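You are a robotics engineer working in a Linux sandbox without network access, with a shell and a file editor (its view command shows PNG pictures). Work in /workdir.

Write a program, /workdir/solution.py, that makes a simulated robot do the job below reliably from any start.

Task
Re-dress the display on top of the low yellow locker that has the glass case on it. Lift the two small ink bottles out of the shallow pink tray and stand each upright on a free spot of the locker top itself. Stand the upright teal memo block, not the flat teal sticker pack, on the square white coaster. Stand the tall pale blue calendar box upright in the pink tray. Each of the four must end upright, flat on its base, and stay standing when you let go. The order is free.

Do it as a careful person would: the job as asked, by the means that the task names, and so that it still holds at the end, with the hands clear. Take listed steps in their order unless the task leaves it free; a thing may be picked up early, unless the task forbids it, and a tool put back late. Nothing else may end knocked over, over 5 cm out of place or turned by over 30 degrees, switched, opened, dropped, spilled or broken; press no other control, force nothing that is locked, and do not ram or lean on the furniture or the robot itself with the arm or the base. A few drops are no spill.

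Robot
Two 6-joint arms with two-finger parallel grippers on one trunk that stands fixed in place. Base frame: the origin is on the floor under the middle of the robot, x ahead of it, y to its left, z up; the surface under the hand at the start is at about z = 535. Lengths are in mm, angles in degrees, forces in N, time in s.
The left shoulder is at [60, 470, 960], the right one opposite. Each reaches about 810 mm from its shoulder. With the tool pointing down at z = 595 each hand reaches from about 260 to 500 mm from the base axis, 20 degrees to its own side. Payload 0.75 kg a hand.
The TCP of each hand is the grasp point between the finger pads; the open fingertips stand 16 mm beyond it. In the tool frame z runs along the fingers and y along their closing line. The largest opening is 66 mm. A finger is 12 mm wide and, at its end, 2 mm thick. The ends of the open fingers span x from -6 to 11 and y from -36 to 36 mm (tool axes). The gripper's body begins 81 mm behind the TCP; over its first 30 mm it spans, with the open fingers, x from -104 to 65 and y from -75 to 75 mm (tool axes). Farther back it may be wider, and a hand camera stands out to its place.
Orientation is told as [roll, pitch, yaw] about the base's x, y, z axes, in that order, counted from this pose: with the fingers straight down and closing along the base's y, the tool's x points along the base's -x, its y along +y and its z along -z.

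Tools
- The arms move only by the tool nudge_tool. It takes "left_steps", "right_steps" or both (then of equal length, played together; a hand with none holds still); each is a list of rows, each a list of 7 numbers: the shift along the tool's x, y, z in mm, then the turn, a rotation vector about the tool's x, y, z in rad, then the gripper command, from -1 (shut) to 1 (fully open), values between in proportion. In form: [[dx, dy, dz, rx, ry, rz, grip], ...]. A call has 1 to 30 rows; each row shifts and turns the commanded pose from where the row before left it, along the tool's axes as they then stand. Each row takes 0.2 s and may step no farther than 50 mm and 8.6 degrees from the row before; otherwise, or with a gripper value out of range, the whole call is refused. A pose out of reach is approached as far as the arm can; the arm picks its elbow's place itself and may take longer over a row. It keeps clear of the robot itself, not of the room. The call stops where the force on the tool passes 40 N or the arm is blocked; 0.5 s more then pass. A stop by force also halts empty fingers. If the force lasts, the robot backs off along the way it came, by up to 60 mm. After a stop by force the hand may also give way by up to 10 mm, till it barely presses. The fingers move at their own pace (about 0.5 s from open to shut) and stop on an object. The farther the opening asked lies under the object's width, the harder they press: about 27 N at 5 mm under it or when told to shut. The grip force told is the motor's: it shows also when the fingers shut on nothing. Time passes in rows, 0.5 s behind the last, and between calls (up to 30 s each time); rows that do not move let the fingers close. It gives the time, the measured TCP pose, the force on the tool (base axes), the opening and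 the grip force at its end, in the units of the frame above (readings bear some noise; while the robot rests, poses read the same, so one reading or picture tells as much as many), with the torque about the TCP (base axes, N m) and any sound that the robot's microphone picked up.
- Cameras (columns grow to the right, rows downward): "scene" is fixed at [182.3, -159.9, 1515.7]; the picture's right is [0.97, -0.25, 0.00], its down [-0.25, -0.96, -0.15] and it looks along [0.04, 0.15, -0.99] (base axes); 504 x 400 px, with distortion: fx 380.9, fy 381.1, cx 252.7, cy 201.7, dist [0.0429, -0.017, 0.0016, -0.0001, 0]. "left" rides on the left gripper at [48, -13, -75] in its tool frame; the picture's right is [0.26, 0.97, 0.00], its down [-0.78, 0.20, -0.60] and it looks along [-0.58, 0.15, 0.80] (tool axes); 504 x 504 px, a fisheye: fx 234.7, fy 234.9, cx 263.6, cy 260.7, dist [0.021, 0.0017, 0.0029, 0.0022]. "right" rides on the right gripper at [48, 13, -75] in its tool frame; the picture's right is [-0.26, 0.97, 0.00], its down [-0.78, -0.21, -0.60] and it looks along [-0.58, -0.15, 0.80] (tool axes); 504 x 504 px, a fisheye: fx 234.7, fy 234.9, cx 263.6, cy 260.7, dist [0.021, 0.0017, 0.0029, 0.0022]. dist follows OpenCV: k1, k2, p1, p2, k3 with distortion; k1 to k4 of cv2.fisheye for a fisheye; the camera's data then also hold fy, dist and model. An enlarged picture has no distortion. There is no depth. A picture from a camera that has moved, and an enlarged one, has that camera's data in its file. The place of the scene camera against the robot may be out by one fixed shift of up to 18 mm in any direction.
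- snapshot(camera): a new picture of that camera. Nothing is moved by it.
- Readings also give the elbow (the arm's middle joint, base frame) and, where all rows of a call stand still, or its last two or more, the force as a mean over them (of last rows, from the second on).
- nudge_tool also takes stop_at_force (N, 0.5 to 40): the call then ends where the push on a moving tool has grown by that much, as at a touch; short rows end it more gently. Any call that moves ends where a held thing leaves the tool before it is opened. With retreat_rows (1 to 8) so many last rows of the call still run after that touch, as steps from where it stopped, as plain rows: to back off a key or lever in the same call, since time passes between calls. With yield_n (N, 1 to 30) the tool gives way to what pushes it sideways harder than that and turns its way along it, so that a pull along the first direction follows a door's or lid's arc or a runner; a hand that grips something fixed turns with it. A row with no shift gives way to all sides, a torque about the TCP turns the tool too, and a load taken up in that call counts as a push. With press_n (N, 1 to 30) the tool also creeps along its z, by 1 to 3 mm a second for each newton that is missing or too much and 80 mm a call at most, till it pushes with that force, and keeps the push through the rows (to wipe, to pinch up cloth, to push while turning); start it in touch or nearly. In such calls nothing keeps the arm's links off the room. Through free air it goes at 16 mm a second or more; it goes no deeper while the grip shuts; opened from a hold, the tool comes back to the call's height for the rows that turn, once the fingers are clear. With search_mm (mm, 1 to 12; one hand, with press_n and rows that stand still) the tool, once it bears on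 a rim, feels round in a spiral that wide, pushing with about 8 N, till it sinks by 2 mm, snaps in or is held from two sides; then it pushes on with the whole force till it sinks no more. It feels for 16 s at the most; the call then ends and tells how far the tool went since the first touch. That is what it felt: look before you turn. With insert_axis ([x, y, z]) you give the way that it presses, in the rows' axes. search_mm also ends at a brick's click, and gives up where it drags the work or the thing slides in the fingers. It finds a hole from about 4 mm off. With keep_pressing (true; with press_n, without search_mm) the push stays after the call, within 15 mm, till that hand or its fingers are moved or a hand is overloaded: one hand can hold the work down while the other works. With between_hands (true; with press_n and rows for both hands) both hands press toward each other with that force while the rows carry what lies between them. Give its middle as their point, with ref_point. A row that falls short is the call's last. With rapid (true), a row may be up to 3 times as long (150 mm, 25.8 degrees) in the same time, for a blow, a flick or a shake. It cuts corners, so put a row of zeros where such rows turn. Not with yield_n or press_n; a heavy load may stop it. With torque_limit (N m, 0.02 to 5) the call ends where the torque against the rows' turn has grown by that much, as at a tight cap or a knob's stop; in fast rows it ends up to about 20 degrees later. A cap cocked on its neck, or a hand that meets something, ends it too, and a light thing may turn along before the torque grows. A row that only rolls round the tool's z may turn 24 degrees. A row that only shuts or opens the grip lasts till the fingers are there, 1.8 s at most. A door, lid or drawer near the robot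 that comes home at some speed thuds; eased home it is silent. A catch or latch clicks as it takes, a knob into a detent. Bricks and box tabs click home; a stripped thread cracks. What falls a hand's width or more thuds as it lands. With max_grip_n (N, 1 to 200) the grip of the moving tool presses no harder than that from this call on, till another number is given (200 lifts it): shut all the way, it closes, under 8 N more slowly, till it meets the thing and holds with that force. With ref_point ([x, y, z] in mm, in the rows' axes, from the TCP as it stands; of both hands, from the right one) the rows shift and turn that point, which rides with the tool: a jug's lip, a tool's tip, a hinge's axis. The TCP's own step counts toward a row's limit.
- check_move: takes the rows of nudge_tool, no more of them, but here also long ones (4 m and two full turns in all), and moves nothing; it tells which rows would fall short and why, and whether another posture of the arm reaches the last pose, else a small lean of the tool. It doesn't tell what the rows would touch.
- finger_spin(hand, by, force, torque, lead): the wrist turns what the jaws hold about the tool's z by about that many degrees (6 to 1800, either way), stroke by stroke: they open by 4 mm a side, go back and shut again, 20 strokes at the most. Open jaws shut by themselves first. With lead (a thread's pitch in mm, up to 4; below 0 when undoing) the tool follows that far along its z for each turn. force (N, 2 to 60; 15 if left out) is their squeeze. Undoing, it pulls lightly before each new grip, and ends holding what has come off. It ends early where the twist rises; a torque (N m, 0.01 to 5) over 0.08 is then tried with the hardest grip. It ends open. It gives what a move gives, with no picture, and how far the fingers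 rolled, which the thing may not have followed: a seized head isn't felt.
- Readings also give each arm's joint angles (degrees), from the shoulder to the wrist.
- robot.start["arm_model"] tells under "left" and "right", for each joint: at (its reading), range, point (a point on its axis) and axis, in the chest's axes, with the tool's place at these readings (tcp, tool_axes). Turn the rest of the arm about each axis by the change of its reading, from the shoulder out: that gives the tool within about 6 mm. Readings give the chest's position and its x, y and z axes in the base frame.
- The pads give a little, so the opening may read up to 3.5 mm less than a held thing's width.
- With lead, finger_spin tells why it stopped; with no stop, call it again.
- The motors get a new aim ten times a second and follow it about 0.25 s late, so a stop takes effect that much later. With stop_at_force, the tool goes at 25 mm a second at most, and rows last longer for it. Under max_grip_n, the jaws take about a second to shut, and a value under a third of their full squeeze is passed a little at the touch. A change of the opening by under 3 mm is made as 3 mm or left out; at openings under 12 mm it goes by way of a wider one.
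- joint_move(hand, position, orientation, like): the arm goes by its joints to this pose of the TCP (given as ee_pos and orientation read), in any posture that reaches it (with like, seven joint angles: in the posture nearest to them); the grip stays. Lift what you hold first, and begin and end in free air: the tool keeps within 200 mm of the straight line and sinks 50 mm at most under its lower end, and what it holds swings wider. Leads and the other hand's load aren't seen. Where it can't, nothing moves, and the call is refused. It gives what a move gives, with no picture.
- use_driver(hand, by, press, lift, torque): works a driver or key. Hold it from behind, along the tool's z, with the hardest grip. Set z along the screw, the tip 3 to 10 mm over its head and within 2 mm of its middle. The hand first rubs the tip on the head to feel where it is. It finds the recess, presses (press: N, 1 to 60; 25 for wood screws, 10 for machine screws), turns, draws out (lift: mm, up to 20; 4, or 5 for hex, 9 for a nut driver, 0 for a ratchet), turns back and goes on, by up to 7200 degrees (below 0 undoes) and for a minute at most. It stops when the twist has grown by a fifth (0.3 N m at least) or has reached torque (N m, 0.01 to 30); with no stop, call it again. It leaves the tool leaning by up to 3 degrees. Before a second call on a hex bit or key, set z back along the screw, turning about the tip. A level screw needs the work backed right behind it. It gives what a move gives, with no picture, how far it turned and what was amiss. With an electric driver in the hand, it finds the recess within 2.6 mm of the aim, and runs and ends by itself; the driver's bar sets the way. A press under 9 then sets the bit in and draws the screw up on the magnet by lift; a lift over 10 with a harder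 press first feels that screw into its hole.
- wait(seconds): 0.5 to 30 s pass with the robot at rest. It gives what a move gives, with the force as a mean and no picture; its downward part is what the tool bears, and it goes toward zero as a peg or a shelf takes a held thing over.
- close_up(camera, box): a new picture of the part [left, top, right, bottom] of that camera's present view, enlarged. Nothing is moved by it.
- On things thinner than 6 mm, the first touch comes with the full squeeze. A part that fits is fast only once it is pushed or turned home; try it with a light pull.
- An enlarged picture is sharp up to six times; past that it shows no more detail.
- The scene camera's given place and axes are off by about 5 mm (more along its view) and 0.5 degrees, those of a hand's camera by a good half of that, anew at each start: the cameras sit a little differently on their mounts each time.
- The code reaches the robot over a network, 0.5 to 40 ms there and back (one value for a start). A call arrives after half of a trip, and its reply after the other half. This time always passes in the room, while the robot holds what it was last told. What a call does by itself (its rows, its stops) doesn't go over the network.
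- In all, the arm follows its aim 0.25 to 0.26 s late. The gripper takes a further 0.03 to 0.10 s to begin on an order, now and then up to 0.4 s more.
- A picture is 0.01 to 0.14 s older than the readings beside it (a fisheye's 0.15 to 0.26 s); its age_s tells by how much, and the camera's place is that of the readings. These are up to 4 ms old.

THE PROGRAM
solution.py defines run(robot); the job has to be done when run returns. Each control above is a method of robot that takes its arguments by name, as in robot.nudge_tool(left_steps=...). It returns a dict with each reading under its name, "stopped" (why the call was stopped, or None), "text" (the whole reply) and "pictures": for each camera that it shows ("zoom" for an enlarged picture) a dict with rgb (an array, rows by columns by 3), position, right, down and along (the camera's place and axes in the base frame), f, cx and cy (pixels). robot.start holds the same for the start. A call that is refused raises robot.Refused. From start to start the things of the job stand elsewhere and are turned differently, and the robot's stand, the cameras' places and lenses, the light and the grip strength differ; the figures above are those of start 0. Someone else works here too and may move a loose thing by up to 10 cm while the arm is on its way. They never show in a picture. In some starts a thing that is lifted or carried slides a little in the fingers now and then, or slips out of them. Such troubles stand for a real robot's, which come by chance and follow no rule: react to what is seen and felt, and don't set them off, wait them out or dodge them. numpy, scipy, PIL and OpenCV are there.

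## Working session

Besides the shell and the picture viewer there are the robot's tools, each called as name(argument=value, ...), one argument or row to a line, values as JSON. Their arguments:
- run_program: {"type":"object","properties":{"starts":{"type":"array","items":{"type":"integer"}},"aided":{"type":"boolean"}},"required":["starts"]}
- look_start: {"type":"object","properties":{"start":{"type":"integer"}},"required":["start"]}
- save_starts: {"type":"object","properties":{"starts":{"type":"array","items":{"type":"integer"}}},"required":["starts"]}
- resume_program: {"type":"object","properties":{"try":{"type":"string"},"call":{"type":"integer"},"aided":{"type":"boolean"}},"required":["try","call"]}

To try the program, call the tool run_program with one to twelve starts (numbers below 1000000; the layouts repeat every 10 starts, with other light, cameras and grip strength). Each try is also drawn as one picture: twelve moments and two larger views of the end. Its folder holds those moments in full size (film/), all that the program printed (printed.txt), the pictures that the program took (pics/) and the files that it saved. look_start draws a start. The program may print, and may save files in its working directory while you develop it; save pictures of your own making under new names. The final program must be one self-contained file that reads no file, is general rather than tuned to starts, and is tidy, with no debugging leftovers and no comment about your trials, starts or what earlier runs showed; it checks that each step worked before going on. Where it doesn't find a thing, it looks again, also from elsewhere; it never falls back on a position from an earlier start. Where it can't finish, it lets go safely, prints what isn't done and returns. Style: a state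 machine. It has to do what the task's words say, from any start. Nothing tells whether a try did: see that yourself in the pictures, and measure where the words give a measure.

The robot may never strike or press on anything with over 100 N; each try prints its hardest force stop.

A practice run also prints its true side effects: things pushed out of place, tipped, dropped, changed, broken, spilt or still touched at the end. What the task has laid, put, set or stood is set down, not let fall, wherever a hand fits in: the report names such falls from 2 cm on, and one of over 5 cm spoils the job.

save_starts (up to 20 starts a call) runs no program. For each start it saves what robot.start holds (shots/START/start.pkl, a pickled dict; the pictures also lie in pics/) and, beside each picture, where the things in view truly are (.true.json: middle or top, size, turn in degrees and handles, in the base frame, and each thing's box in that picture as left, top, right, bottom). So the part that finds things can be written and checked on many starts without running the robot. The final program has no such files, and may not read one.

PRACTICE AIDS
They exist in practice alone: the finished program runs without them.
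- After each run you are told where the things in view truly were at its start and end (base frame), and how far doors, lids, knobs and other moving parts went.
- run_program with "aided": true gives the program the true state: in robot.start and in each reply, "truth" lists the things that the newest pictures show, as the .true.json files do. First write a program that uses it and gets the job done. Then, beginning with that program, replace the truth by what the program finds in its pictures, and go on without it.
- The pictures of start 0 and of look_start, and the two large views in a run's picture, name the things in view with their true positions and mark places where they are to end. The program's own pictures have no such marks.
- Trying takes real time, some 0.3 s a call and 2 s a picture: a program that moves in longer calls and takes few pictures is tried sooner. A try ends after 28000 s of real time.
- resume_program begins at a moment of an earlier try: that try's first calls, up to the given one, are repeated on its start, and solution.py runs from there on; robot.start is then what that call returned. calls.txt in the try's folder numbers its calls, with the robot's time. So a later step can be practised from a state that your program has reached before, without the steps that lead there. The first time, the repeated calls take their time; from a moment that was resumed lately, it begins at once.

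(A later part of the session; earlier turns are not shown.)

run_program(
  starts=[0,2,3,5,6,7,9,14],
  aided=true,
)

```text
start 0: the program ran to its end; ended at 476 s after 230 calls; force stops 0; side effects: none; picture: runs/010_start0/film.png
truly, at the start (base frame, mm): ink bottle middle [375.0, -190.0, 567.0], turned -166.0 degrees; near locker top top [370.0, -190.0, 535.0], turned -90.0 degrees; ink bottle middle [357.0, -122.0, 567.0], turned -166.0 degrees; memo block middle [470.0, 173.0, 585.0], turned 67.0 degrees; coaster middle [270.0, 66.0, 537.0], turned -160.0 degrees; boxed desk calendar middle [297.0, -354.0, 590.0], turned 4.0 degrees; nib drying tray middle [366.0, -156.0, 542.0], turned -76.0 degrees; wooden bookmark middle [470.0, 35.0, 640.0], turned -90.0 degrees; wooden bookmark middle [473.0, 35.0, 640.0], turned -90.0 degrees; wooden bookmark middle [476.0, 35.0, 640.0], turned -90.0 degrees; candy pouch middle [605.0, -262.0, 750.0], turned -91.0 degrees; display glass middle [460.0, 35.0, 600.0], turned 0.0 degrees; sticker pack middle [383.0, 166.0, 539.0], turned -90.0 degrees; wooden bookmark middle [519.0, -74.0, 633.0], turned -90.0 degrees; candy pouch middle [604.0, -134.0, 750.0], turned -89.0 degrees; wooden bookmark middle [521.0, -74.0, 632.0], turned -90.0 degrees
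truly, at the end (base frame, mm): ink bottle middle [453.0, -285.0, 563.0], turned 180.0 degrees; near locker top top [370.0, -190.0, 535.0], turned -90.0 degrees; ink bottle middle [519.0, -299.0, 563.0], turned 167.0 degrees; memo block middle [270.0, 64.0, 589.0], turned 20.0 degrees; coaster middle [271.0, 65.0, 537.0], turned -160.0 degrees; boxed desk calendar middle [367.0, -158.0, 594.0], turned 105.0 degrees; nib drying tray middle [366.0, -156.0, 542.0], turned -76.0 degrees; guest book middle [340.0, 450.0, 559.0], turned -86.0 degrees; guest book middle [340.0, 450.0, 543.0], turned -90.0 degrees; enamel pin box middle [360.0, -490.0, 554.0], turned -91.0 degrees; glass display case lid middle [409.0, -630.0, 633.0], turned to -0.0 degrees (shut 0.0, open 100.0); enamel pin box middle [440.0, -490.0, 574.0], turned -88.0 degrees; enamel pin box middle [390.0, -580.0, 571.0], turned -85.0 degrees; prompt card deck middle [530.0, 425.0, 589.0], turned -90.0 degrees; prompt card deck middle [530.0, 515.0, 589.0], turned -90.0 degrees; glass display case middle [410.0, -630.0, 582.0], turned -90.0 degrees
truly, parts that move: glass display case lid turns from 0 (shut) to 100 (open) degrees: -0 at the start, -0 to -0 on the way, -0 at the end; near locker second door turns from 0 (shut) to 105 (open) degrees: 0 at the start, 0 to 0 on the way, 0 at the end; near locker third door turns from 0 (shut) to 105 (open) degrees: 0 at the start, 0 to 0 on the way, 0 at the end
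approach: the fingers could not be set round the white-capped bottle
set_down: the black-capped bottle could not be lined up over the locker
No safe grasp for the white-capped bottle as it stands.

start 2: the program ran to its end; ended at 287 s after 162 calls; force stops 0; side effects: none; picture: runs/010_start2/film.png
truly, at the start (base frame, mm): ink bottle middle [312.0, -107.0, 567.0], turned 162.0 degrees; near locker top top [420.0, -140.0, 535.0], turned -90.0 degrees; ink bottle middle [334.0, -41.0, 567.0], turned 162.0 degrees; memo block middle [564.0, 337.0, 585.0], turned 5.0 degrees; coaster middle [351.0, 83.0, 537.0], turned -100.0 degrees; boxed desk calendar middle [365.0, -242.0, 590.0], turned 119.0 degrees; nib drying tray middle [323.0, -74.0, 542.0], turned -108.0 degrees; candy pouch middle [655.0, -212.0, 750.0], turned -91.0 degrees; wooden bookmark middle [520.0, 85.0, 640.0], turned -90.0 degrees; wooden bookmark middle [523.0, 85.0, 640.0], turned -90.0 degrees; wooden bookmark middle [526.0, 85.0, 640.0], turned -90.0 degrees; candy pouch middle [654.0, -84.0, 750.0], turned -89.0 degrees; candy pouch middle [721.0, -217.0, 750.0], turned -91.0 degrees; display glass middle [510.0, 85.0, 600.0], turned 0.0 degrees; wooden bookmark middle [569.0, -24.0, 633.0], turned -90.0 degrees; wooden bookmark middle [571.0, -24.0, 632.0], turned -90.0 degrees
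truly, at the end (base frame, mm): ink bottle middle [491.0, -332.0, 563.0], turned 122.0 degrees; near locker top top [420.0, -140.0, 535.0], turned -90.0 degrees; ink bottle middle [472.0, -232.0, 563.0], turned 87.0 degrees; memo block middle [351.0, 81.0, 589.0], turned -10.0 degrees; coaster middle [351.0, 83.0, 537.0], turned -100.0 degrees; boxed desk calendar middle [324.0, -74.0, 594.0], turned 73.0 degrees; nib drying tray middle [323.0, -74.0, 542.0], turned -108.0 degrees; glass display case lid middle [459.0, -580.0, 633.0], turned to -0.0 degrees (shut 0.0, open 100.0); guest book middle [390.0, 500.0, 559.0], turned -86.0 degrees; enamel pin box middle [410.0, -440.0, 554.0], turned -91.0 degrees; guest book middle [390.0, 500.0, 543.0], turned -90.0 degrees; enamel pin box middle [440.0, -530.0, 571.0], turned -85.0 degrees; enamel pin box middle [490.0, -440.0, 574.0], turned -88.0 degrees; glass display case middle [460.0, -580.0, 582.0], turned -90.0 degrees; sticker pack middle [461.0, 333.0, 539.0], turned -75.0 degrees; enamel pin box middle [420.0, -630.0, 546.0], turned -96.0 degrees
truly, parts that move: glass display case lid turns from 0 (shut) to 100 (open) degrees: -0 at the start, -0 to -0 on the way, -0 at the end; near locker second door turns from 0 (shut) to 105 (open) degrees: 0 at the start, 0 to 0 on the way, 0 at the end; near locker third door turns from 0 (shut) to 105 (open) degrees: 0 at the start, 0 to 0 on the way, 0 at the end

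start 3: the program ran to its end; ended at 227 s after 122 calls; force stops 0; side effects: none; picture: runs/010_start3/film.png
truly, at the start (base frame, mm): ink bottle middle [293.0, -82.0, 567.0], turned 95.0 degrees; near locker top top [420.0, -140.0, 535.0], turned -90.0 degrees; ink bottle middle [363.0, -76.0, 567.0], turned 95.0 degrees; memo block middle [556.0, 268.0, 585.0], turned -60.0 degrees; coaster middle [398.0, 67.0, 537.0], turned -93.0 degrees; boxed desk calendar middle [421.0, -223.0, 590.0], turned -171.0 degrees; nib drying tray middle [328.0, -79.0, 542.0], turned -175.0 degrees; wooden bookmark middle [520.0, 85.0, 640.0], turned -90.0 degrees; wooden bookmark middle [523.0, 85.0, 640.0], turned -90.0 degrees; wooden bookmark middle [526.0, 85.0, 640.0], turned -90.0 degrees; display glass middle [510.0, 85.0, 600.0], turned 0.0 degrees; candy pouch middle [655.0, -212.0, 750.0], turned -91.0 degrees; potted plant middle [648.0, -238.0, 1022.0], turned 61.0 degrees; sticker pack middle [433.0, 216.0, 539.0], turned -90.0 degrees; wooden bookmark middle [569.0, -24.0, 633.0], turned -90.0 degrees; wooden bookmark middle [571.0, -24.0, 632.0], turned -90.0 degrees
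truly, at the end (base frame, mm): ink bottle middle [293.0, -82.0, 567.0], turned 95.0 degrees; near locker top top [420.0, -140.0, 535.0], turned -90.0 degrees; ink bottle middle [329.0, -313.0, 563.0], turned -3.0 degrees; memo block middle [400.0, 62.0, 589.0], turned -93.0 degrees; coaster middle [398.0, 67.0, 537.0], turned -93.0 degrees; boxed desk calendar middle [421.0, -223.0, 590.0], turned -171.0 degrees; nib drying tray middle [328.0, -79.0, 542.0], turned -175.0 degrees; glass display case lid middle [459.0, -580.0, 633.0], turned to -0.0 degrees (shut 0.0, open 100.0); guest book middle [390.0, 500.0, 559.0], turned -86.0 degrees; enamel pin box middle [410.0, -440.0, 554.0], turned -91.0 degrees; guest book middle [390.0, 500.0, 543.0], turned -90.0 degrees; enamel pin box middle [440.0, -530.0, 571.0], turned -85.0 degrees; enamel pin box middle [490.0, -440.0, 574.0], turned -88.0 degrees; glass display case middle [460.0, -580.0, 582.0], turned -90.0 degrees; sticker pack middle [461.0, 333.0, 539.0], turned -75.0 degrees; enamel pin box middle [420.0, -630.0, 546.0], turned -96.0 degrees
truly, parts that move: glass display case lid turns from 0 (shut) to 100 (open) degrees: -0 at the start, -0 to -0 on the way, -0 at the end; near locker second door turns from 0 (shut) to 105 (open) degrees: 0 at the start, 0 to 0 on the way, 0 at the end; near locker third door turns from 0 (shut) to 105 (open) degrees: 0 at the start, 0 to 0 on the way, 0 at the end
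No safe grasp for the black-capped bottle as it stands.
No safe grasp for the black-capped bottle as it stands.
No safe grasp for the black-capped bottle as it stands.
No safe grasp for the black-capped bottle as it stands.
No safe grasp for the black-capped bottle as it stands.
Not done: the black-capped bottle does not stand on the locker.
Not done: the calendar box does not stand on the tray.

start 5: the program ran to its end; ended at 342 s after 186 calls; force stops 0; side effects: none; picture: runs/010_start5/film.png
truly, at the start (base frame, mm): ink bottle middle [309.0, -98.0, 567.0], turned 89.0 degrees; near locker top top [370.0, -140.0, 535.0], turned -90.0 degrees; ink bottle middle [379.0, -98.0, 567.0], turned 89.0 degrees; memo block middle [513.0, 221.0, 585.0], turned -40.0 degrees; coaster middle [282.0, 71.0, 537.0], turned -142.0 degrees; boxed desk calendar middle [360.0, -225.0, 590.0], turned 147.0 degrees; nib drying tray middle [344.0, -98.0, 542.0], turned 179.0 degrees; wooden bookmark middle [470.0, 85.0, 640.0], turned -90.0 degrees; wooden bookmark middle [473.0, 85.0, 640.0], turned -90.0 degrees; wooden bookmark middle [476.0, 85.0, 640.0], turned -90.0 degrees; candy pouch middle [605.0, -212.0, 750.0], turned -91.0 degrees; display glass middle [460.0, 85.0, 600.0], turned 0.0 degrees; candy pouch middle [604.0, -84.0, 750.0], turned -89.0 degrees; wooden bookmark middle [519.0, -24.0, 633.0], turned -90.0 degrees; wooden bookmark middle [521.0, -24.0, 632.0], turned -90.0 degrees; wooden bookmark middle [524.0, -24.0, 633.0], turned -90.0 degrees
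truly, at the end (base frame, mm): ink bottle middle [294.0, -333.0, 563.0], turned -89.0 degrees; near locker top top [370.0, -140.0, 535.0], turned -90.0 degrees; ink bottle middle [496.0, -227.0, 563.0], turned 58.0 degrees; memo block middle [281.0, 69.0, 589.0], turned -52.0 degrees; coaster middle [282.0, 71.0, 537.0], turned -142.0 degrees; boxed desk calendar middle [345.0, -96.0, 594.0], turned 179.0 degrees; nib drying tray middle [344.0, -97.0, 542.0], turned 180.0 degrees; glass display case lid middle [409.0, -580.0, 633.0], turned to -0.0 degrees (shut 0.0, open 100.0); enamel pin box middle [390.0, -530.0, 571.0], turned -85.0 degrees; enamel pin box middle [360.0, -440.0, 554.0], turned -91.0 degrees; guest book middle [340.0, 500.0, 559.0], turned -86.0 degrees; enamel pin box middle [440.0, -440.0, 574.0], turned -88.0 degrees; guest book middle [340.0, 500.0, 543.0], turned -90.0 degrees; glass display case middle [410.0, -580.0, 582.0], turned -90.0 degrees; sticker pack middle [411.0, 333.0, 539.0], turned -75.0 degrees; prompt card deck middle [530.0, 475.0, 589.0], turned -90.0 degrees
truly, parts that move: glass display case lid turns from 0 (shut) to 100 (open) degrees: -0 at the start, -0 to -0 on the way, -0 at the end; near locker second door turns from 0 (shut) to 105 (open) degrees: 0 at the start, 0 to 0 on the way, 0 at the end; near locker third door turns from 0 (shut) to 105 (open) degrees: 0 at the start, 0 to 0 on the way, 0 at the end; near locker third latch turns from 90 (shut) to 0 (open) degrees: 0 at the start, 0 to 0 on the way, 0 at the end
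approach: the fingers could not be set round the white-capped bottle
carry: there is no clear way for the right hand

start 6: the program ran to its end; ended at 304 s after 173 calls; force stops 0; side effects: none; picture: runs/010_start6/film.png
truly, at the start (base frame, mm): ink bottle middle [297.0, -181.0, 567.0], turned 140.0 degrees; near locker top top [370.0, -190.0, 535.0], turned -90.0 degrees; ink bottle middle [341.0, -127.0, 567.0], turned 140.0 degrees; memo block middle [500.0, 175.0, 585.0], turned 142.0 degrees; coaster middle [262.0, 108.0, 537.0], turned -139.0 degrees; boxed desk calendar middle [383.0, -326.0, 590.0], turned -164.0 degrees; nib drying tray middle [319.0, -154.0, 542.0], turned -130.0 degrees; wooden bookmark middle [470.0, 35.0, 640.0], turned -90.0 degrees; wooden bookmark middle [473.0, 35.0, 640.0], turned -90.0 degrees; wooden bookmark middle [476.0, 35.0, 640.0], turned -90.0 degrees; candy pouch middle [605.0, -262.0, 750.0], turned -91.0 degrees; display glass middle [460.0, 35.0, 600.0], turned 0.0 degrees; sticker pack middle [383.0, 166.0, 539.0], turned -90.0 degrees; wooden bookmark middle [519.0, -74.0, 633.0], turned -90.0 degrees; wooden bookmark middle [521.0, -74.0, 632.0], turned -90.0 degrees; wooden bookmark middle [524.0, -74.0, 633.0], turned -90.0 degrees
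truly, at the end (base frame, mm): ink bottle middle [278.0, -16.0, 563.0], turned -120.0 degrees; near locker top top [370.0, -190.0, 535.0], turned -90.0 degrees; ink bottle middle [453.0, -207.0, 563.0], turned 152.0 degrees; memo block middle [264.0, 108.0, 589.0], turned -94.0 degrees; coaster middle [262.0, 108.0, 537.0], turned -139.0 degrees; boxed desk calendar middle [318.0, -154.0, 594.0], turned -129.0 degrees; nib drying tray middle [319.0, -154.0, 542.0], turned -130.0 degrees; guest book middle [340.0, 450.0, 559.0], turned -86.0 degrees; guest book middle [340.0, 450.0, 543.0], turned -90.0 degrees; enamel pin box middle [360.0, -490.0, 554.0], turned -91.0 degrees; glass display case lid middle [409.0, -630.0, 633.0], turned to -0.0 degrees (shut 0.0, open 100.0); enamel pin box middle [440.0, -490.0, 574.0], turned -88.0 degrees; enamel pin box middle [390.0, -580.0, 571.0], turned -85.0 degrees; prompt card deck middle [530.0, 425.0, 589.0], turned -90.0 degrees; prompt card deck middle [530.0, 515.0, 589.0], turned -90.0 degrees; card display tray middle [530.0, 470.0, 600.0], turned -90.0 degrees
truly, parts that move: glass display case lid turns from 0 (shut) to 100 (open) degrees: -0 at the start, -0 to -0 on the way, -0 at the end; near locker second door turns from 0 (shut) to 105 (open) degrees: 0 at the start, 0 to 0 on the way, 0 at the end
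approach: the black-capped bottle is not seen where it should be

start 7: the program ran to its end; ended at 319 s after 179 calls; force stops 0; side effects: none; picture: runs/010_start7/film.png
truly, at the start (base frame, mm): ink bottle middle [493.0, -204.0, 567.0], turned -107.0 degrees; near locker top top [370.0, -190.0, 535.0], turned -90.0 degrees; ink bottle middle [425.0, -184.0, 567.0], turned -107.0 degrees; memo block middle [505.0, 268.0, 585.0], turned -82.0 degrees; coaster middle [262.0, 7.0, 537.0], turned 61.0 degrees; boxed desk calendar middle [314.0, -291.0, 590.0], turned 110.0 degrees; nib drying tray middle [459.0, -194.0, 542.0], turned -17.0 degrees; wooden bookmark middle [470.0, 35.0, 640.0], turned -90.0 degrees; wooden bookmark middle [473.0, 35.0, 640.0], turned -90.0 degrees; wooden bookmark middle [476.0, 35.0, 640.0], turned -90.0 degrees; candy pouch middle [605.0, -262.0, 750.0], turned -91.0 degrees; potted plant middle [598.0, -288.0, 1022.0], turned 61.0 degrees; display glass middle [460.0, 35.0, 600.0], turned 0.0 degrees; enamel pin box middle [440.0, -490.0, 574.0], turned -88.0 degrees; candy pouch middle [671.0, -267.0, 750.0], turned -91.0 degrees; wooden bookmark middle [519.0, -74.0, 633.0], turned -90.0 degrees
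truly, at the end (base frame, mm): ink bottle middle [469.0, -338.0, 563.0], turned -148.0 degrees; near locker top top [370.0, -190.0, 535.0], turned -90.0 degrees; ink bottle middle [303.0, -154.0, 563.0], turned -139.0 degrees; memo block middle [263.0, 7.0, 589.0], turned 152.0 degrees; coaster middle [262.0, 7.0, 537.0], turned 61.0 degrees; boxed desk calendar middle [459.0, -192.0, 594.0], turned 163.0 degrees; nib drying tray middle [459.0, -194.0, 542.0], turned -17.0 degrees; guest book middle [340.0, 450.0, 559.0], turned -86.0 degrees; enamel pin box middle [360.0, -490.0, 554.0], turned -91.0 degrees; guest book middle [340.0, 450.0, 543.0], turned -90.0 degrees; glass display case lid middle [409.0, -630.0, 633.0], turned to -0.0 degrees (shut 0.0, open 100.0); enamel pin box middle [440.0, -490.0, 574.0], turned -88.0 degrees; enamel pin box middle [390.0, -580.0, 571.0], turned -85.0 degrees; prompt card deck middle [530.0, 425.0, 589.0], turned -90.0 degrees; prompt card deck middle [530.0, 515.0, 589.0], turned -90.0 degrees; candy pouch middle [605.0, -262.0, 750.0], turned -91.0 degrees
truly, parts that move: glass display case lid turns from 0 (shut) to 100 (open) degrees: -0 at the start, -0 to -0 on the way, -0 at the end; near locker second door turns from 0 (shut) to 105 (open) degrees: 0 at the start, 0 to 0 on the way, 0 at the end; near locker third door turns from 0 (shut) to 105 (open) degrees: 0 at the start, 0 to 0 on the way, 0 at the end
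solution.py:629: RuntimeWarning: overflow encountered in multiply
  self.pitch * cv2.distanceTransform(free.astype(np.uint8), cv2.DIST_L2, 3)
solution.py:59: RuntimeWarning: invalid value encountered in multiply
  return 8 * ramp(gap, wanted, 0) ** 2 + BARRED * (gap < 2) * (1.1 - gap / 20)
survey: there is no clear way for the right hand

start 9: the program ran to its end; ended at 617 s after 332 calls; force stops 0; side effects: none; picture: runs/010_start9/film.png
truly, at the start (base frame, mm): ink bottle middle [319.0, -79.0, 567.0], turned 110.0 degrees; near locker top top [420.0, -140.0, 535.0], turned -90.0 degrees; ink bottle middle [385.0, -55.0, 567.0], turned 110.0 degrees; memo block middle [552.0, 197.0, 585.0], turned 29.0 degrees; coaster middle [361.0, 82.0, 537.0], turned -10.0 degrees; boxed desk calendar middle [530.0, -156.0, 590.0], turned 84.0 degrees; nib drying tray middle [352.0, -67.0, 542.0], turned -160.0 degrees; wooden bookmark middle [520.0, 85.0, 640.0], turned -90.0 degrees; wooden bookmark middle [523.0, 85.0, 640.0], turned -90.0 degrees; wooden bookmark middle [526.0, 85.0, 640.0], turned -90.0 degrees; candy pouch middle [655.0, -212.0, 750.0], turned -91.0 degrees; display glass middle [510.0, 85.0, 600.0], turned 0.0 degrees; candy pouch middle [654.0, -84.0, 750.0], turned -89.0 degrees; wooden bookmark middle [569.0, -24.0, 633.0], turned -90.0 degrees; wooden bookmark middle [571.0, -24.0, 632.0], turned -90.0 degrees; wooden bookmark middle [574.0, -24.0, 633.0], turned -90.0 degrees
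truly, at the end (base frame, mm): ink bottle middle [421.0, -293.0, 563.0], turned -85.0 degrees; near locker top top [420.0, -140.0, 535.0], turned -90.0 degrees; ink bottle middle [390.0, -209.0, 563.0], turned 30.0 degrees; memo block middle [366.0, 77.0, 589.0], turned 34.0 degrees; coaster middle [362.0, 81.0, 537.0], turned -10.0 degrees; boxed desk calendar middle [338.0, -44.0, 594.0], turned 18.0 degrees; nib drying tray middle [338.0, -47.0, 542.0], turned -162.0 degrees; glass display case lid middle [459.0, -580.0, 633.0], turned to -0.0 degrees (shut 0.0, open 100.0); guest book middle [390.0, 500.0, 559.0], turned -86.0 degrees; enamel pin box middle [410.0, -440.0, 554.0], turned -91.0 degrees; guest book middle [390.0, 500.0, 543.0], turned -90.0 degrees; enamel pin box middle [440.0, -530.0, 571.0], turned -85.0 degrees; enamel pin box middle [490.0, -440.0, 574.0], turned -88.0 degrees; glass display case middle [460.0, -580.0, 582.0], turned -90.0 degrees; sticker pack middle [461.0, 333.0, 539.0], turned -75.0 degrees; enamel pin box middle [420.0, -630.0, 546.0], turned -96.0 degrees
truly, parts that move: glass display case lid turns from 0 (shut) to 100 (open) degrees: -0 at the start, -0 to -0 on the way, -0 at the end; near locker second door turns from 0 (shut) to 105 (open) degrees: 0 at the start, 0 to 0 on the way, 0 at the end; near locker third door turns from 0 (shut) to 105 (open) degrees: 0 at the start, 0 to 0 on the way, 0 at the end
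carry: the calendar box cannot be brought to the tray in this grasp
carry: the calendar box cannot be brought to the tray in this grasp
carry: the calendar box cannot be brought to the locker in this grasp
carry: the calendar box cannot be brought to the locker in this grasp
No safe grasp for the calendar box as it stands.
No safe grasp for the calendar box as it stands.
approach: the fingers could not be set round the calendar box
No safe grasp for the calendar box as it stands.
approach: the calendar box is not seen where it should be

start 14: the program ran to its end; ended at 342 s after 195 calls; force stops 0; side effects: none; picture: runs/010_start14/film.png
truly, at the start (base frame, mm): ink bottle middle [374.0, -128.0, 567.0], turned 149.0 degrees; near locker top top [420.0, -140.0, 535.0], turned -90.0 degrees; ink bottle middle [410.0, -68.0, 567.0], turned 149.0 degrees; memo block middle [548.0, 188.0, 585.0], turned -57.0 degrees; coaster middle [391.0, 111.0, 537.0], turned -64.0 degrees; boxed desk calendar middle [534.0, -263.0, 590.0], turned 141.0 degrees; nib drying tray middle [392.0, -98.0, 542.0], turned -121.0 degrees; wooden bookmark middle [520.0, 85.0, 640.0], turned -90.0 degrees; wooden bookmark middle [523.0, 85.0, 640.0], turned -90.0 degrees; wooden bookmark middle [526.0, 85.0, 640.0], turned -90.0 degrees; display glass middle [510.0, 85.0, 600.0], turned 0.0 degrees; sticker pack middle [433.0, 216.0, 539.0], turned -90.0 degrees; candy pouch middle [655.0, -212.0, 750.0], turned -91.0 degrees; wooden bookmark middle [569.0, -24.0, 633.0], turned -90.0 degrees; wooden bookmark middle [571.0, -24.0, 632.0], turned -90.0 degrees; wooden bookmark middle [574.0, -24.0, 633.0], turned -90.0 degrees
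truly, at the end (base frame, mm): ink bottle middle [415.0, -330.0, 563.0], turned -93.0 degrees; near locker top top [420.0, -140.0, 535.0], turned -90.0 degrees; ink bottle middle [372.0, -256.0, 563.0], turned -119.0 degrees; memo block middle [393.0, 109.0, 589.0], turned -108.0 degrees; coaster middle [391.0, 111.0, 537.0], turned -64.0 degrees; boxed desk calendar middle [391.0, -98.0, 594.0], turned 59.0 degrees; nib drying tray middle [392.0, -98.0, 542.0], turned -121.0 degrees; glass display case lid middle [459.0, -580.0, 633.0], turned to -0.0 degrees (shut 0.0, open 100.0); guest book middle [390.0, 500.0, 559.0], turned -86.0 degrees; enamel pin box middle [410.0, -440.0, 554.0], turned -91.0 degrees; enamel pin box middle [440.0, -530.0, 571.0], turned -85.0 degrees; guest book middle [390.0, 500.0, 543.0], turned -90.0 degrees; enamel pin box middle [490.0, -440.0, 574.0], turned -88.0 degrees; glass display case middle [460.0, -580.0, 582.0], turned -90.0 degrees; sticker pack middle [461.0, 333.0, 539.0], turned -75.0 degrees; enamel pin box middle [420.0, -630.0, 546.0], turned -96.0 degrees
truly, parts that move: glass display case lid turns from 0 (shut) to 100 (open) degrees: -0 at the start, -0 to -0 on the way, -0 at the end; near locker third door turns from 0 (shut) to 105 (open) degrees: 0 at the start, 0 to 0 on the way, 0 at the end; near locker second door turns from 0 (shut) to 105 (open) degrees: 0 at the start, 0 to 0 on the way, 0 at the end
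set_down: the memo block could not be lined up over the coaster
```

```bash
cd /workdir && python3 dev/rep.py 010
```

```text
010_start0 | 230 calls | mem (-1,-1) y0 z589 t0 | box (-2,-0) y1 z594 t0 | bot [ 453. -285.  563.] t0 | bot [ 519. -299.  563.] t0
     #21 !! approach: the fingers could not be set round the white-capped bottle
     #136 !! set_down: the black-capped bottle could not be lined up over the locker
     #155 !! No safe grasp for the white-capped bottle as it stands.
     picks: whi5r whi4r whi10r whi9r bla7r bla8r whi1000 cal2r mem2l
010_start14 | 195 calls | mem (1,3) y-44 z589 t0 | box (-1,1) y0 z594 t0 | bot [ 415. -330.  563.] t0 | bot [ 372. -256.  563.] t0
     #174 !! set_down: the memo block could not be lined up over the coaster
     picks: whi14r bla11r cal3r mem5l
010_start2 | 162 calls | mem (0,-2) y0 z589 t0 | box (0,-1) y1 z594 t0 | bot [ 491. -332.  563.] t0 | bot [ 472. -232.  563.] t0
     picks: whi9r bla8r cal1r mem1l
010_start3 | 122 calls | mem (5,2) y0 z589 t0 | box (-69,157) y4 z590 t0 | bot [293. -82. 567.] t0 | bot [ 329. -313.  563.] t0
     #50 !! No safe grasp for the black-capped bottle as it stands.
     #104 !! No safe grasp for the black-capped bottle as it stands.
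     #110 !! No safe grasp for the black-capped bottle as it stands.
     #115 !! No safe grasp for the black-capped bottle as it stands.
     #120 !! No safe grasp for the black-capped bottle as it stands.
     #122 !! Not done: the black-capped bottle does not stand on the locker.
     #122 !! Not done: the calendar box does not stand on the tray.
     picks: whi14r bla1000 mem1l bla1000 bla1000 bla1000 bla1000
010_start5 | 186 calls | mem (1,-2) y0 z589 t0 | box (-1,-1) y-1 z594 t0 | bot [ 294. -333.  563.] t0 | bot [ 496. -227.  563.] t0
     #9 !! approach: the fingers could not be set round the white-capped bottle
     #78 !! carry: there is no clear way for the right hand
     picks: whi18r whi20r bla16r cal0r mem1l
010_start6 | 173 calls | mem (-0,2) y-45 z589 t0 | box (1,-1) y1 z594 t0 | bot [278. -16. 563.] t0 | bot [ 453. -207.  563.] t0
     #57 !! approach: the black-capped bottle is not seen where it should be
     picks: whi6r bla12r bla11r cal0r mem2l
010_start7 | 179 calls | mem (-1,-0) y1 z589 t0 | box (1,-2) y0 z594 t0 | bot [ 469. -338.  563.] t0 | bot [ 303. -154.  563.] t0
     #3 !! survey: there is no clear way for the right hand
     picks: whi3r bla9r cal1r mem1l
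010_start9 | 332 calls | mem (1,-6) y44 z589 t0 | box (1,3) y0 z594 t0 | bot [ 421. -293.  563.] t0 | bot [ 390. -209.  563.] t0
     #146 !! carry: the calendar box cannot be brought to the tray in this grasp
     #148 !! carry: the calendar box cannot be brought to the tray in this grasp
     #150 !! carry: the calendar box cannot be brought to the locker in this grasp
     #152 !! carry: the calendar box cannot be brought to the locker in this grasp
     #185 !! No safe grasp for the calendar box as it stands.
     #243 !! No safe grasp for the calendar box as it stands.
     #253 !! approach: the fingers could not be set round the calendar box
     #259 !! No safe grasp for the calendar box as it stands.
     #266 !! approach: the calendar box is not seen where it should be
     picks: whi12r bla5r cal11r cal0r cal1000 cal1000 mem24l cal1r cal1000 cal1000 cal1r cal1000 cal1000 cal4r cal5r
```

```bash
cd /workdir && grep -n -B16 '!! approach' runs/010_start0/log.txt | cut -c1-210; echo; grep -n -B18 '!! set_down' runs/010_start0/log.txt | cut -c1-210
```

```text
34-  put teal sticker pack [390. 165. 535.] yaw 88 up 1.00 score 0.55
35-  put pink sticker pack [415. 280. 535.] yaw 104 up 1.00 score 0.58
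36-#12 look r 1.4s [ 1.5 -8.4  1.2  1.8 -0.4 -6.3] loc 48/18 tra 95/95 coa 71/92 mem 90/55 whi 81/90 bla 100/58 tea 65/100 pin 53/100 low 100/36
37-== choose
38-pick white-capped bottle 0.8s cost 4.9 right at [ 360.8 -132.1  538.9] tool z [-0.02, 0.1, -0.99] q [ 47.3  13.4  72.2   8.5  30.2 110.7]
39-== approach
40-  route 0.0s [ 369. -151.  700.] [ 364. -145.  700.]
41-#14  move r 45 [ 363.8 -144.9  700.3] err [-1.1 -2.  -4.4 -0.4  0.4 -0.6] F [ 13.   12.2 -11.8] w 66.0
42-#15 look r 0.5s [ 2.1 -4.4  2.2  1.5 -0.3 -6. ] loc 67/16 tra 100/82 coa 100/36 cal 82/68 whi 79/92 bla 88/59 low 88/50
43-#16  move r 11 [ 362.6 -136.9  623.7] err [-0.9  3.7  5.5  0.2 -0.2  0.8] F [-8.2 -8.8  8.8] w 66.0
44-#17  move r 2 [ 362.6 -136.9  623.7] err [ 2.7  1.2  1.   0.5 -0.4 -0.4] F [-5.6 -4.7  7.4] w 66.0
45-#18  move r 2 [ 362.6 -136.9  623.7] err [-2.5 -1.6 -1.3 -0.6  0.4  0.3] F [ -9.4 -10.4   9. ] w 66.0
46-#19 look r 0.5s [ 2.3 -3.7  2.4  1.6 -0.5 -5.8] loc 78/10 tra 100/65 cal 93/62 whi 86/90 bla 89/69 low 100/20
47-#20  move r 8 [ 361.4 -132.1  575.9] err [-0.6  0.2 -0.   0.4 -0.2 -0.2] F [ -9.6 -11.3  12.6] w 66.0
48-  put white-capped bottle [ 360. -129.  539.] yaw 96 up 1.00 score 0.64
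49-#21 look r 0.7s [ 1.9 -3.5  2.1  1.5 -0.4 -5.8] tra 100/56 cal 90/40 whi 68/76 bla 68/69
50:!! approach: the fingers could not be set round the white-capped bottle

203-#123  move r 3 [ 439.1 -297.3  574.7] err [ 2.1  2.4  3.8  0.4 -0.7  0.1] F [-12.6  -6.3  11.1] w 41.2
204-#124  move r 2 [ 439.1 -297.3  574.7] err [ 0.2  0.1  0.   0.1 -0.1  0.2] F [-13.5  -7.5  10.1] w 41.2
205-  put black-capped bottle [ 439.5 -310.3  538.4] yaw 0 up 0.99 score 0.73
206-#125 look r 0.9s [ 2.6 -4.  -1.6  1.6 -1.6 -4.9] tra 100/29 bla 90/52 hold [  -3.    -1.5   35.1 -124.6 -127.8    1.6]
207-#126  move r 4 [ 439.  -295.9  576. ] err [-5.  -1.3 -4.1 -0.2  0.5  0. ] F [ 13.5   6.2 -16.2] w 41.2
208-#127  move r 2 [ 439.  -295.9  576. ] err [-0.1  0.1  0.4 -0.1  0.3  0.1] F [  2.    2.2 -11.1] w 41.2
209-  put black-capped bottle [ 439.8 -293.8  540.8] yaw -0 up 0.98 score 0.73
210-#128 look r 0.8s [ 3.9 -5.5 -0.9  1.5 -1.4 -5. ] tra 100/33 bla 89/45 hold [  -2.5   -1.6   34.5 -124.3 -127.8    1. ]
211-#129  move r 2 [ 439.  -296.5  575.4] err [-1.5  1.2 -0.6 -0.1 -0.3  0.1] F [ 14.1   6.3 -15.6] w 41.2
212-#130  move r 2 [ 439.  -296.5  575.4] err [ 0.3 -1.4  0.4  0.1  0.1 -0.1] F [-7.7 -3.2 -3.9] w 41.2
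213-#131  move r 2 [ 439.  -296.5  575.4] err [ 0.9  2.7  1.5 -0.2 -0.2  0.1] F [-2.6 -1.8  2.8] w 41.2
214-  put black-capped bottle [ 440.2 -290.1  541.1] yaw 0 up 0.98 score 0.75
215-#132 look r 0.8s [ 4.  -5.6 -0.5  1.4 -1.3 -5.1] tra 100/35 bla 89/45 hold [  -2.2   -1.8   34.2 -124.  -127.9    0.7]
216-#133  move r 2 [ 439.  -296.8  575.2] err [-0.7 -1.3 -0.6  0.1 -0.2 -0.3] F [ 8.5  5.  -3.3] w 41.2
217-#134  move r 2 [ 439.  -296.8  575.2] err [-2.2  0.2  0.  -0.1  0.3  0.1] F [-10.9  -7.1   6.9] w 41.2
218-#135  move r 2 [ 439.  -296.8  575.2] err [ 3.9  1.2  1.4  0.3 -0.4  0.1] F [-4.7 -1.1  4.8] w 41.2
219-  put black-capped bottle [ 443.2 -291.4  540.9] yaw 0 up 0.98 score 0.74
220-#136 look r 0.6s [ 4.2 -5.3 -0.3  1.  -1.  -5.1] tra 100/35 bla 89/45 hold [  -2.    -2.    34.1 -123.7 -127.9    0.6]
221:!! set_down: the black-capped bottle could not be lined up over the locker
```

```bash
cd /workdir && awk '/^pick cal/{c=1} c{print}' runs/010_start9/log.txt | grep -v '  put [tplc][eiao][anlwa]' | cut -c1-200 | sed -n 1,95p
```

```text
pick calendar box 0.4s cost 11.4 right at [ 532.8 -142.4  535. ] tool z [0.1, 0.3, -0.95] q [ 28.6  13.3  59.7  25.6  30.  -74. ]
== approach
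  route 0.0s [ 418. -294.  744.] [ 519. -192.  744.]
#128  move r 13 [ 519.2 -191.8  743.7] err [0.6 0.6 1.5 0.  0.1 0.5] F [-14.3  -6.    4.1] w 65.9
#129 look r 0.7s [ 0.9 11.2 -1.4 -1.4  1.3  1.9] loc 75/33 tra 93/64 mem 51/82 cal 100/88 whi 77/85 tea 75/30 pin 52/65 tal 80/100 low 80/58
#130  move r 12 [ 526.4 -169.2  670.7] err [ 0.6 -2.  -0.3  0.3 -0.2 -0.3] F [-12.1  -6.3   8.2] w 65.9
#131  move r 2 [ 526.4 -169.2  670.7] err [-0.5  0.2 -0.2 -0.2  0.1 -0. ] F [-14.8  -7.4   7.2] w 65.9
  put memo block [555. 220. 535.] yaw 32 up 1.00 score 0.35
#132 look r 1.0s [ 0.8 11.4 -3.  -1.3  1.2  1.9] loc 75/22 tra 94/39 mem 56/80 cal 100/90 whi 85/33 tea 71/26 pin 50/53 tal 77/100 low 56/44
#133  move r 8 [ 531.4 -155.   625.2] err [ 0.2 -1.1 -0.4 -0.1  0.1 -0.3] F [-13.7  -6.7   9.8] w 65.9
#134  move r 2 [ 531.4 -155.   625.2] err [ 0.6  0.7 -0.   0.3 -0.2  0.2] F [ 1.1 -0.2  2. ] w 65.9
#135 look r 0.4s [ 1.1 11.5 -3.6 -1.4  1.2  1.8] tra 100/14 mem 63/55 cal 97/96 tea 75/15 pin 57/53 tal 75/100 low 33/33
#136  move r 2 [ 531.5 -154.9  625.2] err [-1.5 -5.3 -4.5 -0.3  0.2  0.1] F [15.6  8.1 -9.6] w 65.9
#137  move r 2 [ 531.5 -154.9  625.2] err [-1.7  1.  -1.  -0.4  0.3  0.1] F [-2.6 -2.2 -6.8] w 65.9
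#138  move r 2 [ 531.5 -154.9  625.2] err [-0.2 -0.8 -1.7  0.2  0.  -0.2] F [ 15.7   8.3 -12.4] w 65.9
#139 look r 0.5s [ 1.1 11.9 -3.6 -1.4  1.3  1.9] tra 100/14 mem 63/55 cal 100/96 tea 75/15 pin 57/53 tal 63/100 low 50/33
== take
== lift
#141  move r 5 [ 531.3 -155.6  653. ] err [-2.6 -1.9 -4.9 -0.3  0.7  0.3] F [ 15.    8.  -15.9] w 45.2
#142  move r 2 [ 531.3 -155.6  653. ] err [-0.3  0.4  0.  -0.  -0.  -0.3] F [ 16.2   8.1 -13.9] w 45.2
#143 look r 0.4s [ 1.3 11.8 -3.5 -1.4  1.3  1.9] tra 83/25 mem 90/25 cal 89/78 tal 72/50 low 57/19 hold [  17.     5.1   87.7   -0.9 -161.7    5.3]
== carry
  route 0.1s [ 486. -136.  653.] [352. -82. 653.] [352. -82. 652.]
#145  move r 30 [351.6 -82.1 651.8] err [ 7.9 -1.8  6.1 -0.  -1.6  0.2] F [-3.5 -7.5  6.6] w 44.9
  put tray [340. -35. 535.] yaw 16 up 1.00 score 0.41
#146 look r 3.1s [ 6.6  8.3 -1.3 -1.8 -1.5  1.3] loc 52/14 tra 86/47 coa 95/52 cal 63/60 whi 83/85 bla 60/71 low 100/25 hold [  17.2   -0.6   84.8    2.4 -147.     1.5]
!! carry: the calendar box cannot be brought to the tray in this grasp
== recover
== lift
#148 look r 2.7s [ 6.5  8.3 -1.1 -1.8 -1.6  1.3] loc 54/13 tra 90/45 coa 95/52 cal 62/64 whi 88/85 bla 60/71 low 100/25 hold [  18.     0.4   84.1    1.3 -146.8    1.7]
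== carry
!! carry: the calendar box cannot be brought to the tray in this grasp
== recover
== lift
#150 look r 2.9s [ 6.4  8.1 -1.2 -1.8 -1.6  1.3] loc 56/13 tra 90/45 coa 95/52 cal 54/70 whi 83/88 bla 56/71 low 100/25 hold [  18.6    1.3   83.6    0.3 -146.7    1.7]
== carry
!! carry: the calendar box cannot be brought to the locker in this grasp
== recover
== lift
#152 look r 0.7s [ 6.3  8.2 -1.2 -1.8 -1.6  1.3] loc 56/13 tra 90/45 coa 90/52 cal 55/68 whi 83/88 bla 65/69 low 100/25 hold [  19.     1.8   83.3   -0.5 -146.7    1.7]
== carry
!! carry: the calendar box cannot be brought to the locker in this grasp
== recover
== put_down
#154  move r 4 [365.1 -85.8 654.9] err [ 1.   1.3  4.6  0.2 -0.2  0.2] F [ -6.5 -10.2  13.8] w 44.9
== release
#156  move r 13 [325.8 -89.1 748.7] err [-1.7 -3.3 -3.  -0.6  0.3 -0.2] F [  5.9  10.8 -10.2] w 65.5
#157 look r 0.9s [ 5.4  8.  -1.3 -1.7 -1.6  1.3] loc 78/39 tra 93/100 coa 100/97 cal 98/100 whi 86/85 bla 89/66 low 75/80
== choose
pick calendar box 0.2s cost 0.4 right at [399.5 -99.3 535. ] tool z [0.0, 0.0, -1.0] q [46.4 17.1 65.3  3.5 41.7 27.3]
== approach
  route 0.0s [324. -93. 750.] [399. -99. 750.]
#158  move r 9 [399.5 -99.3 750. ] err [-0.7  2.6  1.9  0.6 -0.1  0.1] F [-11.9 -11.6   3.9] w 65.5
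#159 look r 0.9s [ 1.8  8.6 -0.8 -2.1 -0.3  1.3] loc 75/29 tra 97/79 coa 100/81 cal 100/100 whi 89/90 bla 88/64 low 96/80
#160  move r 12 [398.8 -98.9 673.1] err [ 1.4 -0.4  0.1  0.   0.2 -0.6] F [-9.6 -9.9  7.5] w 65.5
#161  move r 2 [398.8 -98.9 673.1] err [-1.6  0.4 -1.4 -0.3 -0.2  0.8] F [ 7.4  8.  -6.2] w 65.5
#162  move r 2 [398.8 -98.9 673.1] err [-0.5 -1.5 -1.1 -0.1  0.4 -0.4] F [-3.3 -2.2 -6. ] w 65.5
#163 look r 1.0s [ 1.8  8.4 -1.3 -2.  -0.1  1.4] loc 80/17 tra 93/68 coa 100/57 cal 100/96 whi 97/88 bla 70/64 low 80/72
#164  move r 8 [398.8 -99.  625.1] err [ 1.4  2.2  2.4  0.4 -0.1 -0.1] F [-8.8 -9.9  9.4] w 65.5
#165  move r 2 [398.8 -99.  625.1] err [-1.2 -0.8 -1.2  0.1 -0.3 -0.1] F [4.2 3.6 1.9] w 65.5
#166  move r 2 [398.8 -99.  625.1] err [0.8 0.4 0.6 0.1 0.3 0. ] F [-11.4 -10.9   7.2] w 65.5
#167 look r 1.1s [ 2.   8.4 -1.5 -2.  -0.1  1.5] tra 100/27 coa 100/15 cal 88/83 whi 93/71 bla 72/69 low 69/63
== take
== lift
#169  move r 5 [401.  -98.1 653.6] err [-4.2 -5.8 -7.6 -0.9  0.6  0.1] F [ 11.3  10.6 -14.6] w 44.5
#170  move r 3 [401.  -98.1 653.6] err [-0.2  1.5  0.4  0.  -0.  -0.6] F [ -1.2  -2.2 -10.3] w 44.5
#171  move r 2 [401.  -98.1 653.6] err [ 0.6  0.   0.3  0.4 -0.1  0.3] F [  7.7   8.9 -11.8] w 44.5
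#172 look r 0.6s [ 1.8  8.4 -1.6 -1.9 -0.1  1.6] tra 95/45 coa 94/50 cal 75/80 whi 94/45 bla 71/66 low 33/25 hold [  26.6    0.1   99.     0.3 -167.3   -0.1]
== carry
  route 0.0s [401. -98. 665.] [349. -56. 665.]
#173  move r 8 [349.1 -56.3 665.4] err [ 1.3 -1.3 -0.2 -0.3 -0.4  0.1] F [  8.9  12.3 -13. ] w 44.5
#174 look r 0.4s [ 3.2  8.4 -2.3 -2.1 -0.9  1.3] loc 57/14 tra 92/58 coa 100/57 cal 78/74 whi 83/88 bla 72/69 low 50/38 hold [  24.8    0.1   99.1    0.  -167.8    0.1]
== set_down
#175  move r 5 [340.3 -32.5 665.1] err [ 0.8  2.6  5.6  0.3 -0.6  0.2] F [ -8.3 -13.8   5. ] w 44.5
#176  move r 3 [340.3 -32.5 657.6] err [ 1.3  0.9  0.3  0.2 -0.1  0. ] F [-5.6 -8.4  6.9] w 44.5
#177  move r 2 [340.3 -32.5 657.6] err [-0.9 -0.2 -0.3  0.1  0.5 -0.6] F [ 3.7  6.2 -6.2] w 44.5
#178 look r 0.5s [ 3.1  8.2 -2.3 -2.  -0.9  1.3] loc 65/14 tra 100/47 coa 100/55 cal 58/56 whi 81/88 bla 72/69 low 47/47 hold [  24.8    0.1   99.1   -0.4 -168.    -0.1]
#179  move r 3 [340.5 -32.5 647.6] err [ 0.6 -0.2 -0.1 -0.1 -0.2  0.4] F [-4.2 -8.   5.5] w 44.5
#180 look r 0.5s [ 3.   8.2 -2.3 -2.  -1.   1.3] loc 50/16 tra 95/50 coa 100/52 cal 58/56 whi 83/88 bla 75/69 low 52/47 hold [  24.7    0.1   99.    -0.7 -168.    -0.1]
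#181  move r 4 [340.5 -32.6 643.7] err [-1.1  0.6 -0.2  0.2 -0.1  0. ] F [-5.9 -9.8  7.9] w 44.5
#182  move r 4 [340.5 -32.6 639.5] err [ 0.6  1.3  3.5  0.3  0.1 -0.1] F [ -7.4 -10.7   8.5] w 44.5
== release
#184  move r 13 [323.  -39.4 739.2] err [-3.1 -2.3 -5.7 -0.8  0.1  0.3] F [ 7.3 12.7 -9.6] w 65.5
#185 look r 1.2s [ 3.3  8.7 -1.8 -2.1 -0.9  1.2] loc 86/24 tra 95/85 coa 100/76 cal 62/86 whi 91/88 bla 85/66 tal 72/61 low 72/69
== choose
pick calendar box 0.0s cost 1000.0
pick calendar box 0.0s cost 1000.0
!! No safe grasp for the calendar box as it stands.
pick memo block 0.1s cost 24.2 left at [554.2 213.8 534.9] tool z [0.33, 0.03, -0.94] q [-32.2   9.9  53.4  20.1  35.3 101.9]
  route 0.0s [320. -41. 850.] [ 300. -450.  850.]
#186  move r 27 [ 300. -450.  850.] err [-2.9  4.3  0.4  1.5 -0.5 -0.2] F [ 5.6  1.3 -5.7] w 65.5
== approach
  route 0.0s [512. 210. 852.] [512. 210. 737.]
#188  move l 43 [512.5 210.1 736.8] err [-1.4  0.4 -5.2  0.5  0.5 -0.1] F [-12.3   7.4   5.9] w 65.9
#189 look l 1.5s [-3.2 12.2  5.9 -1.2 -1.7 -3.2] loc 84/25 tra 76/62 coa 100/100 mem 82/100 cal 90/66 tea 50/15 pin 64/65 tal 100/38
```

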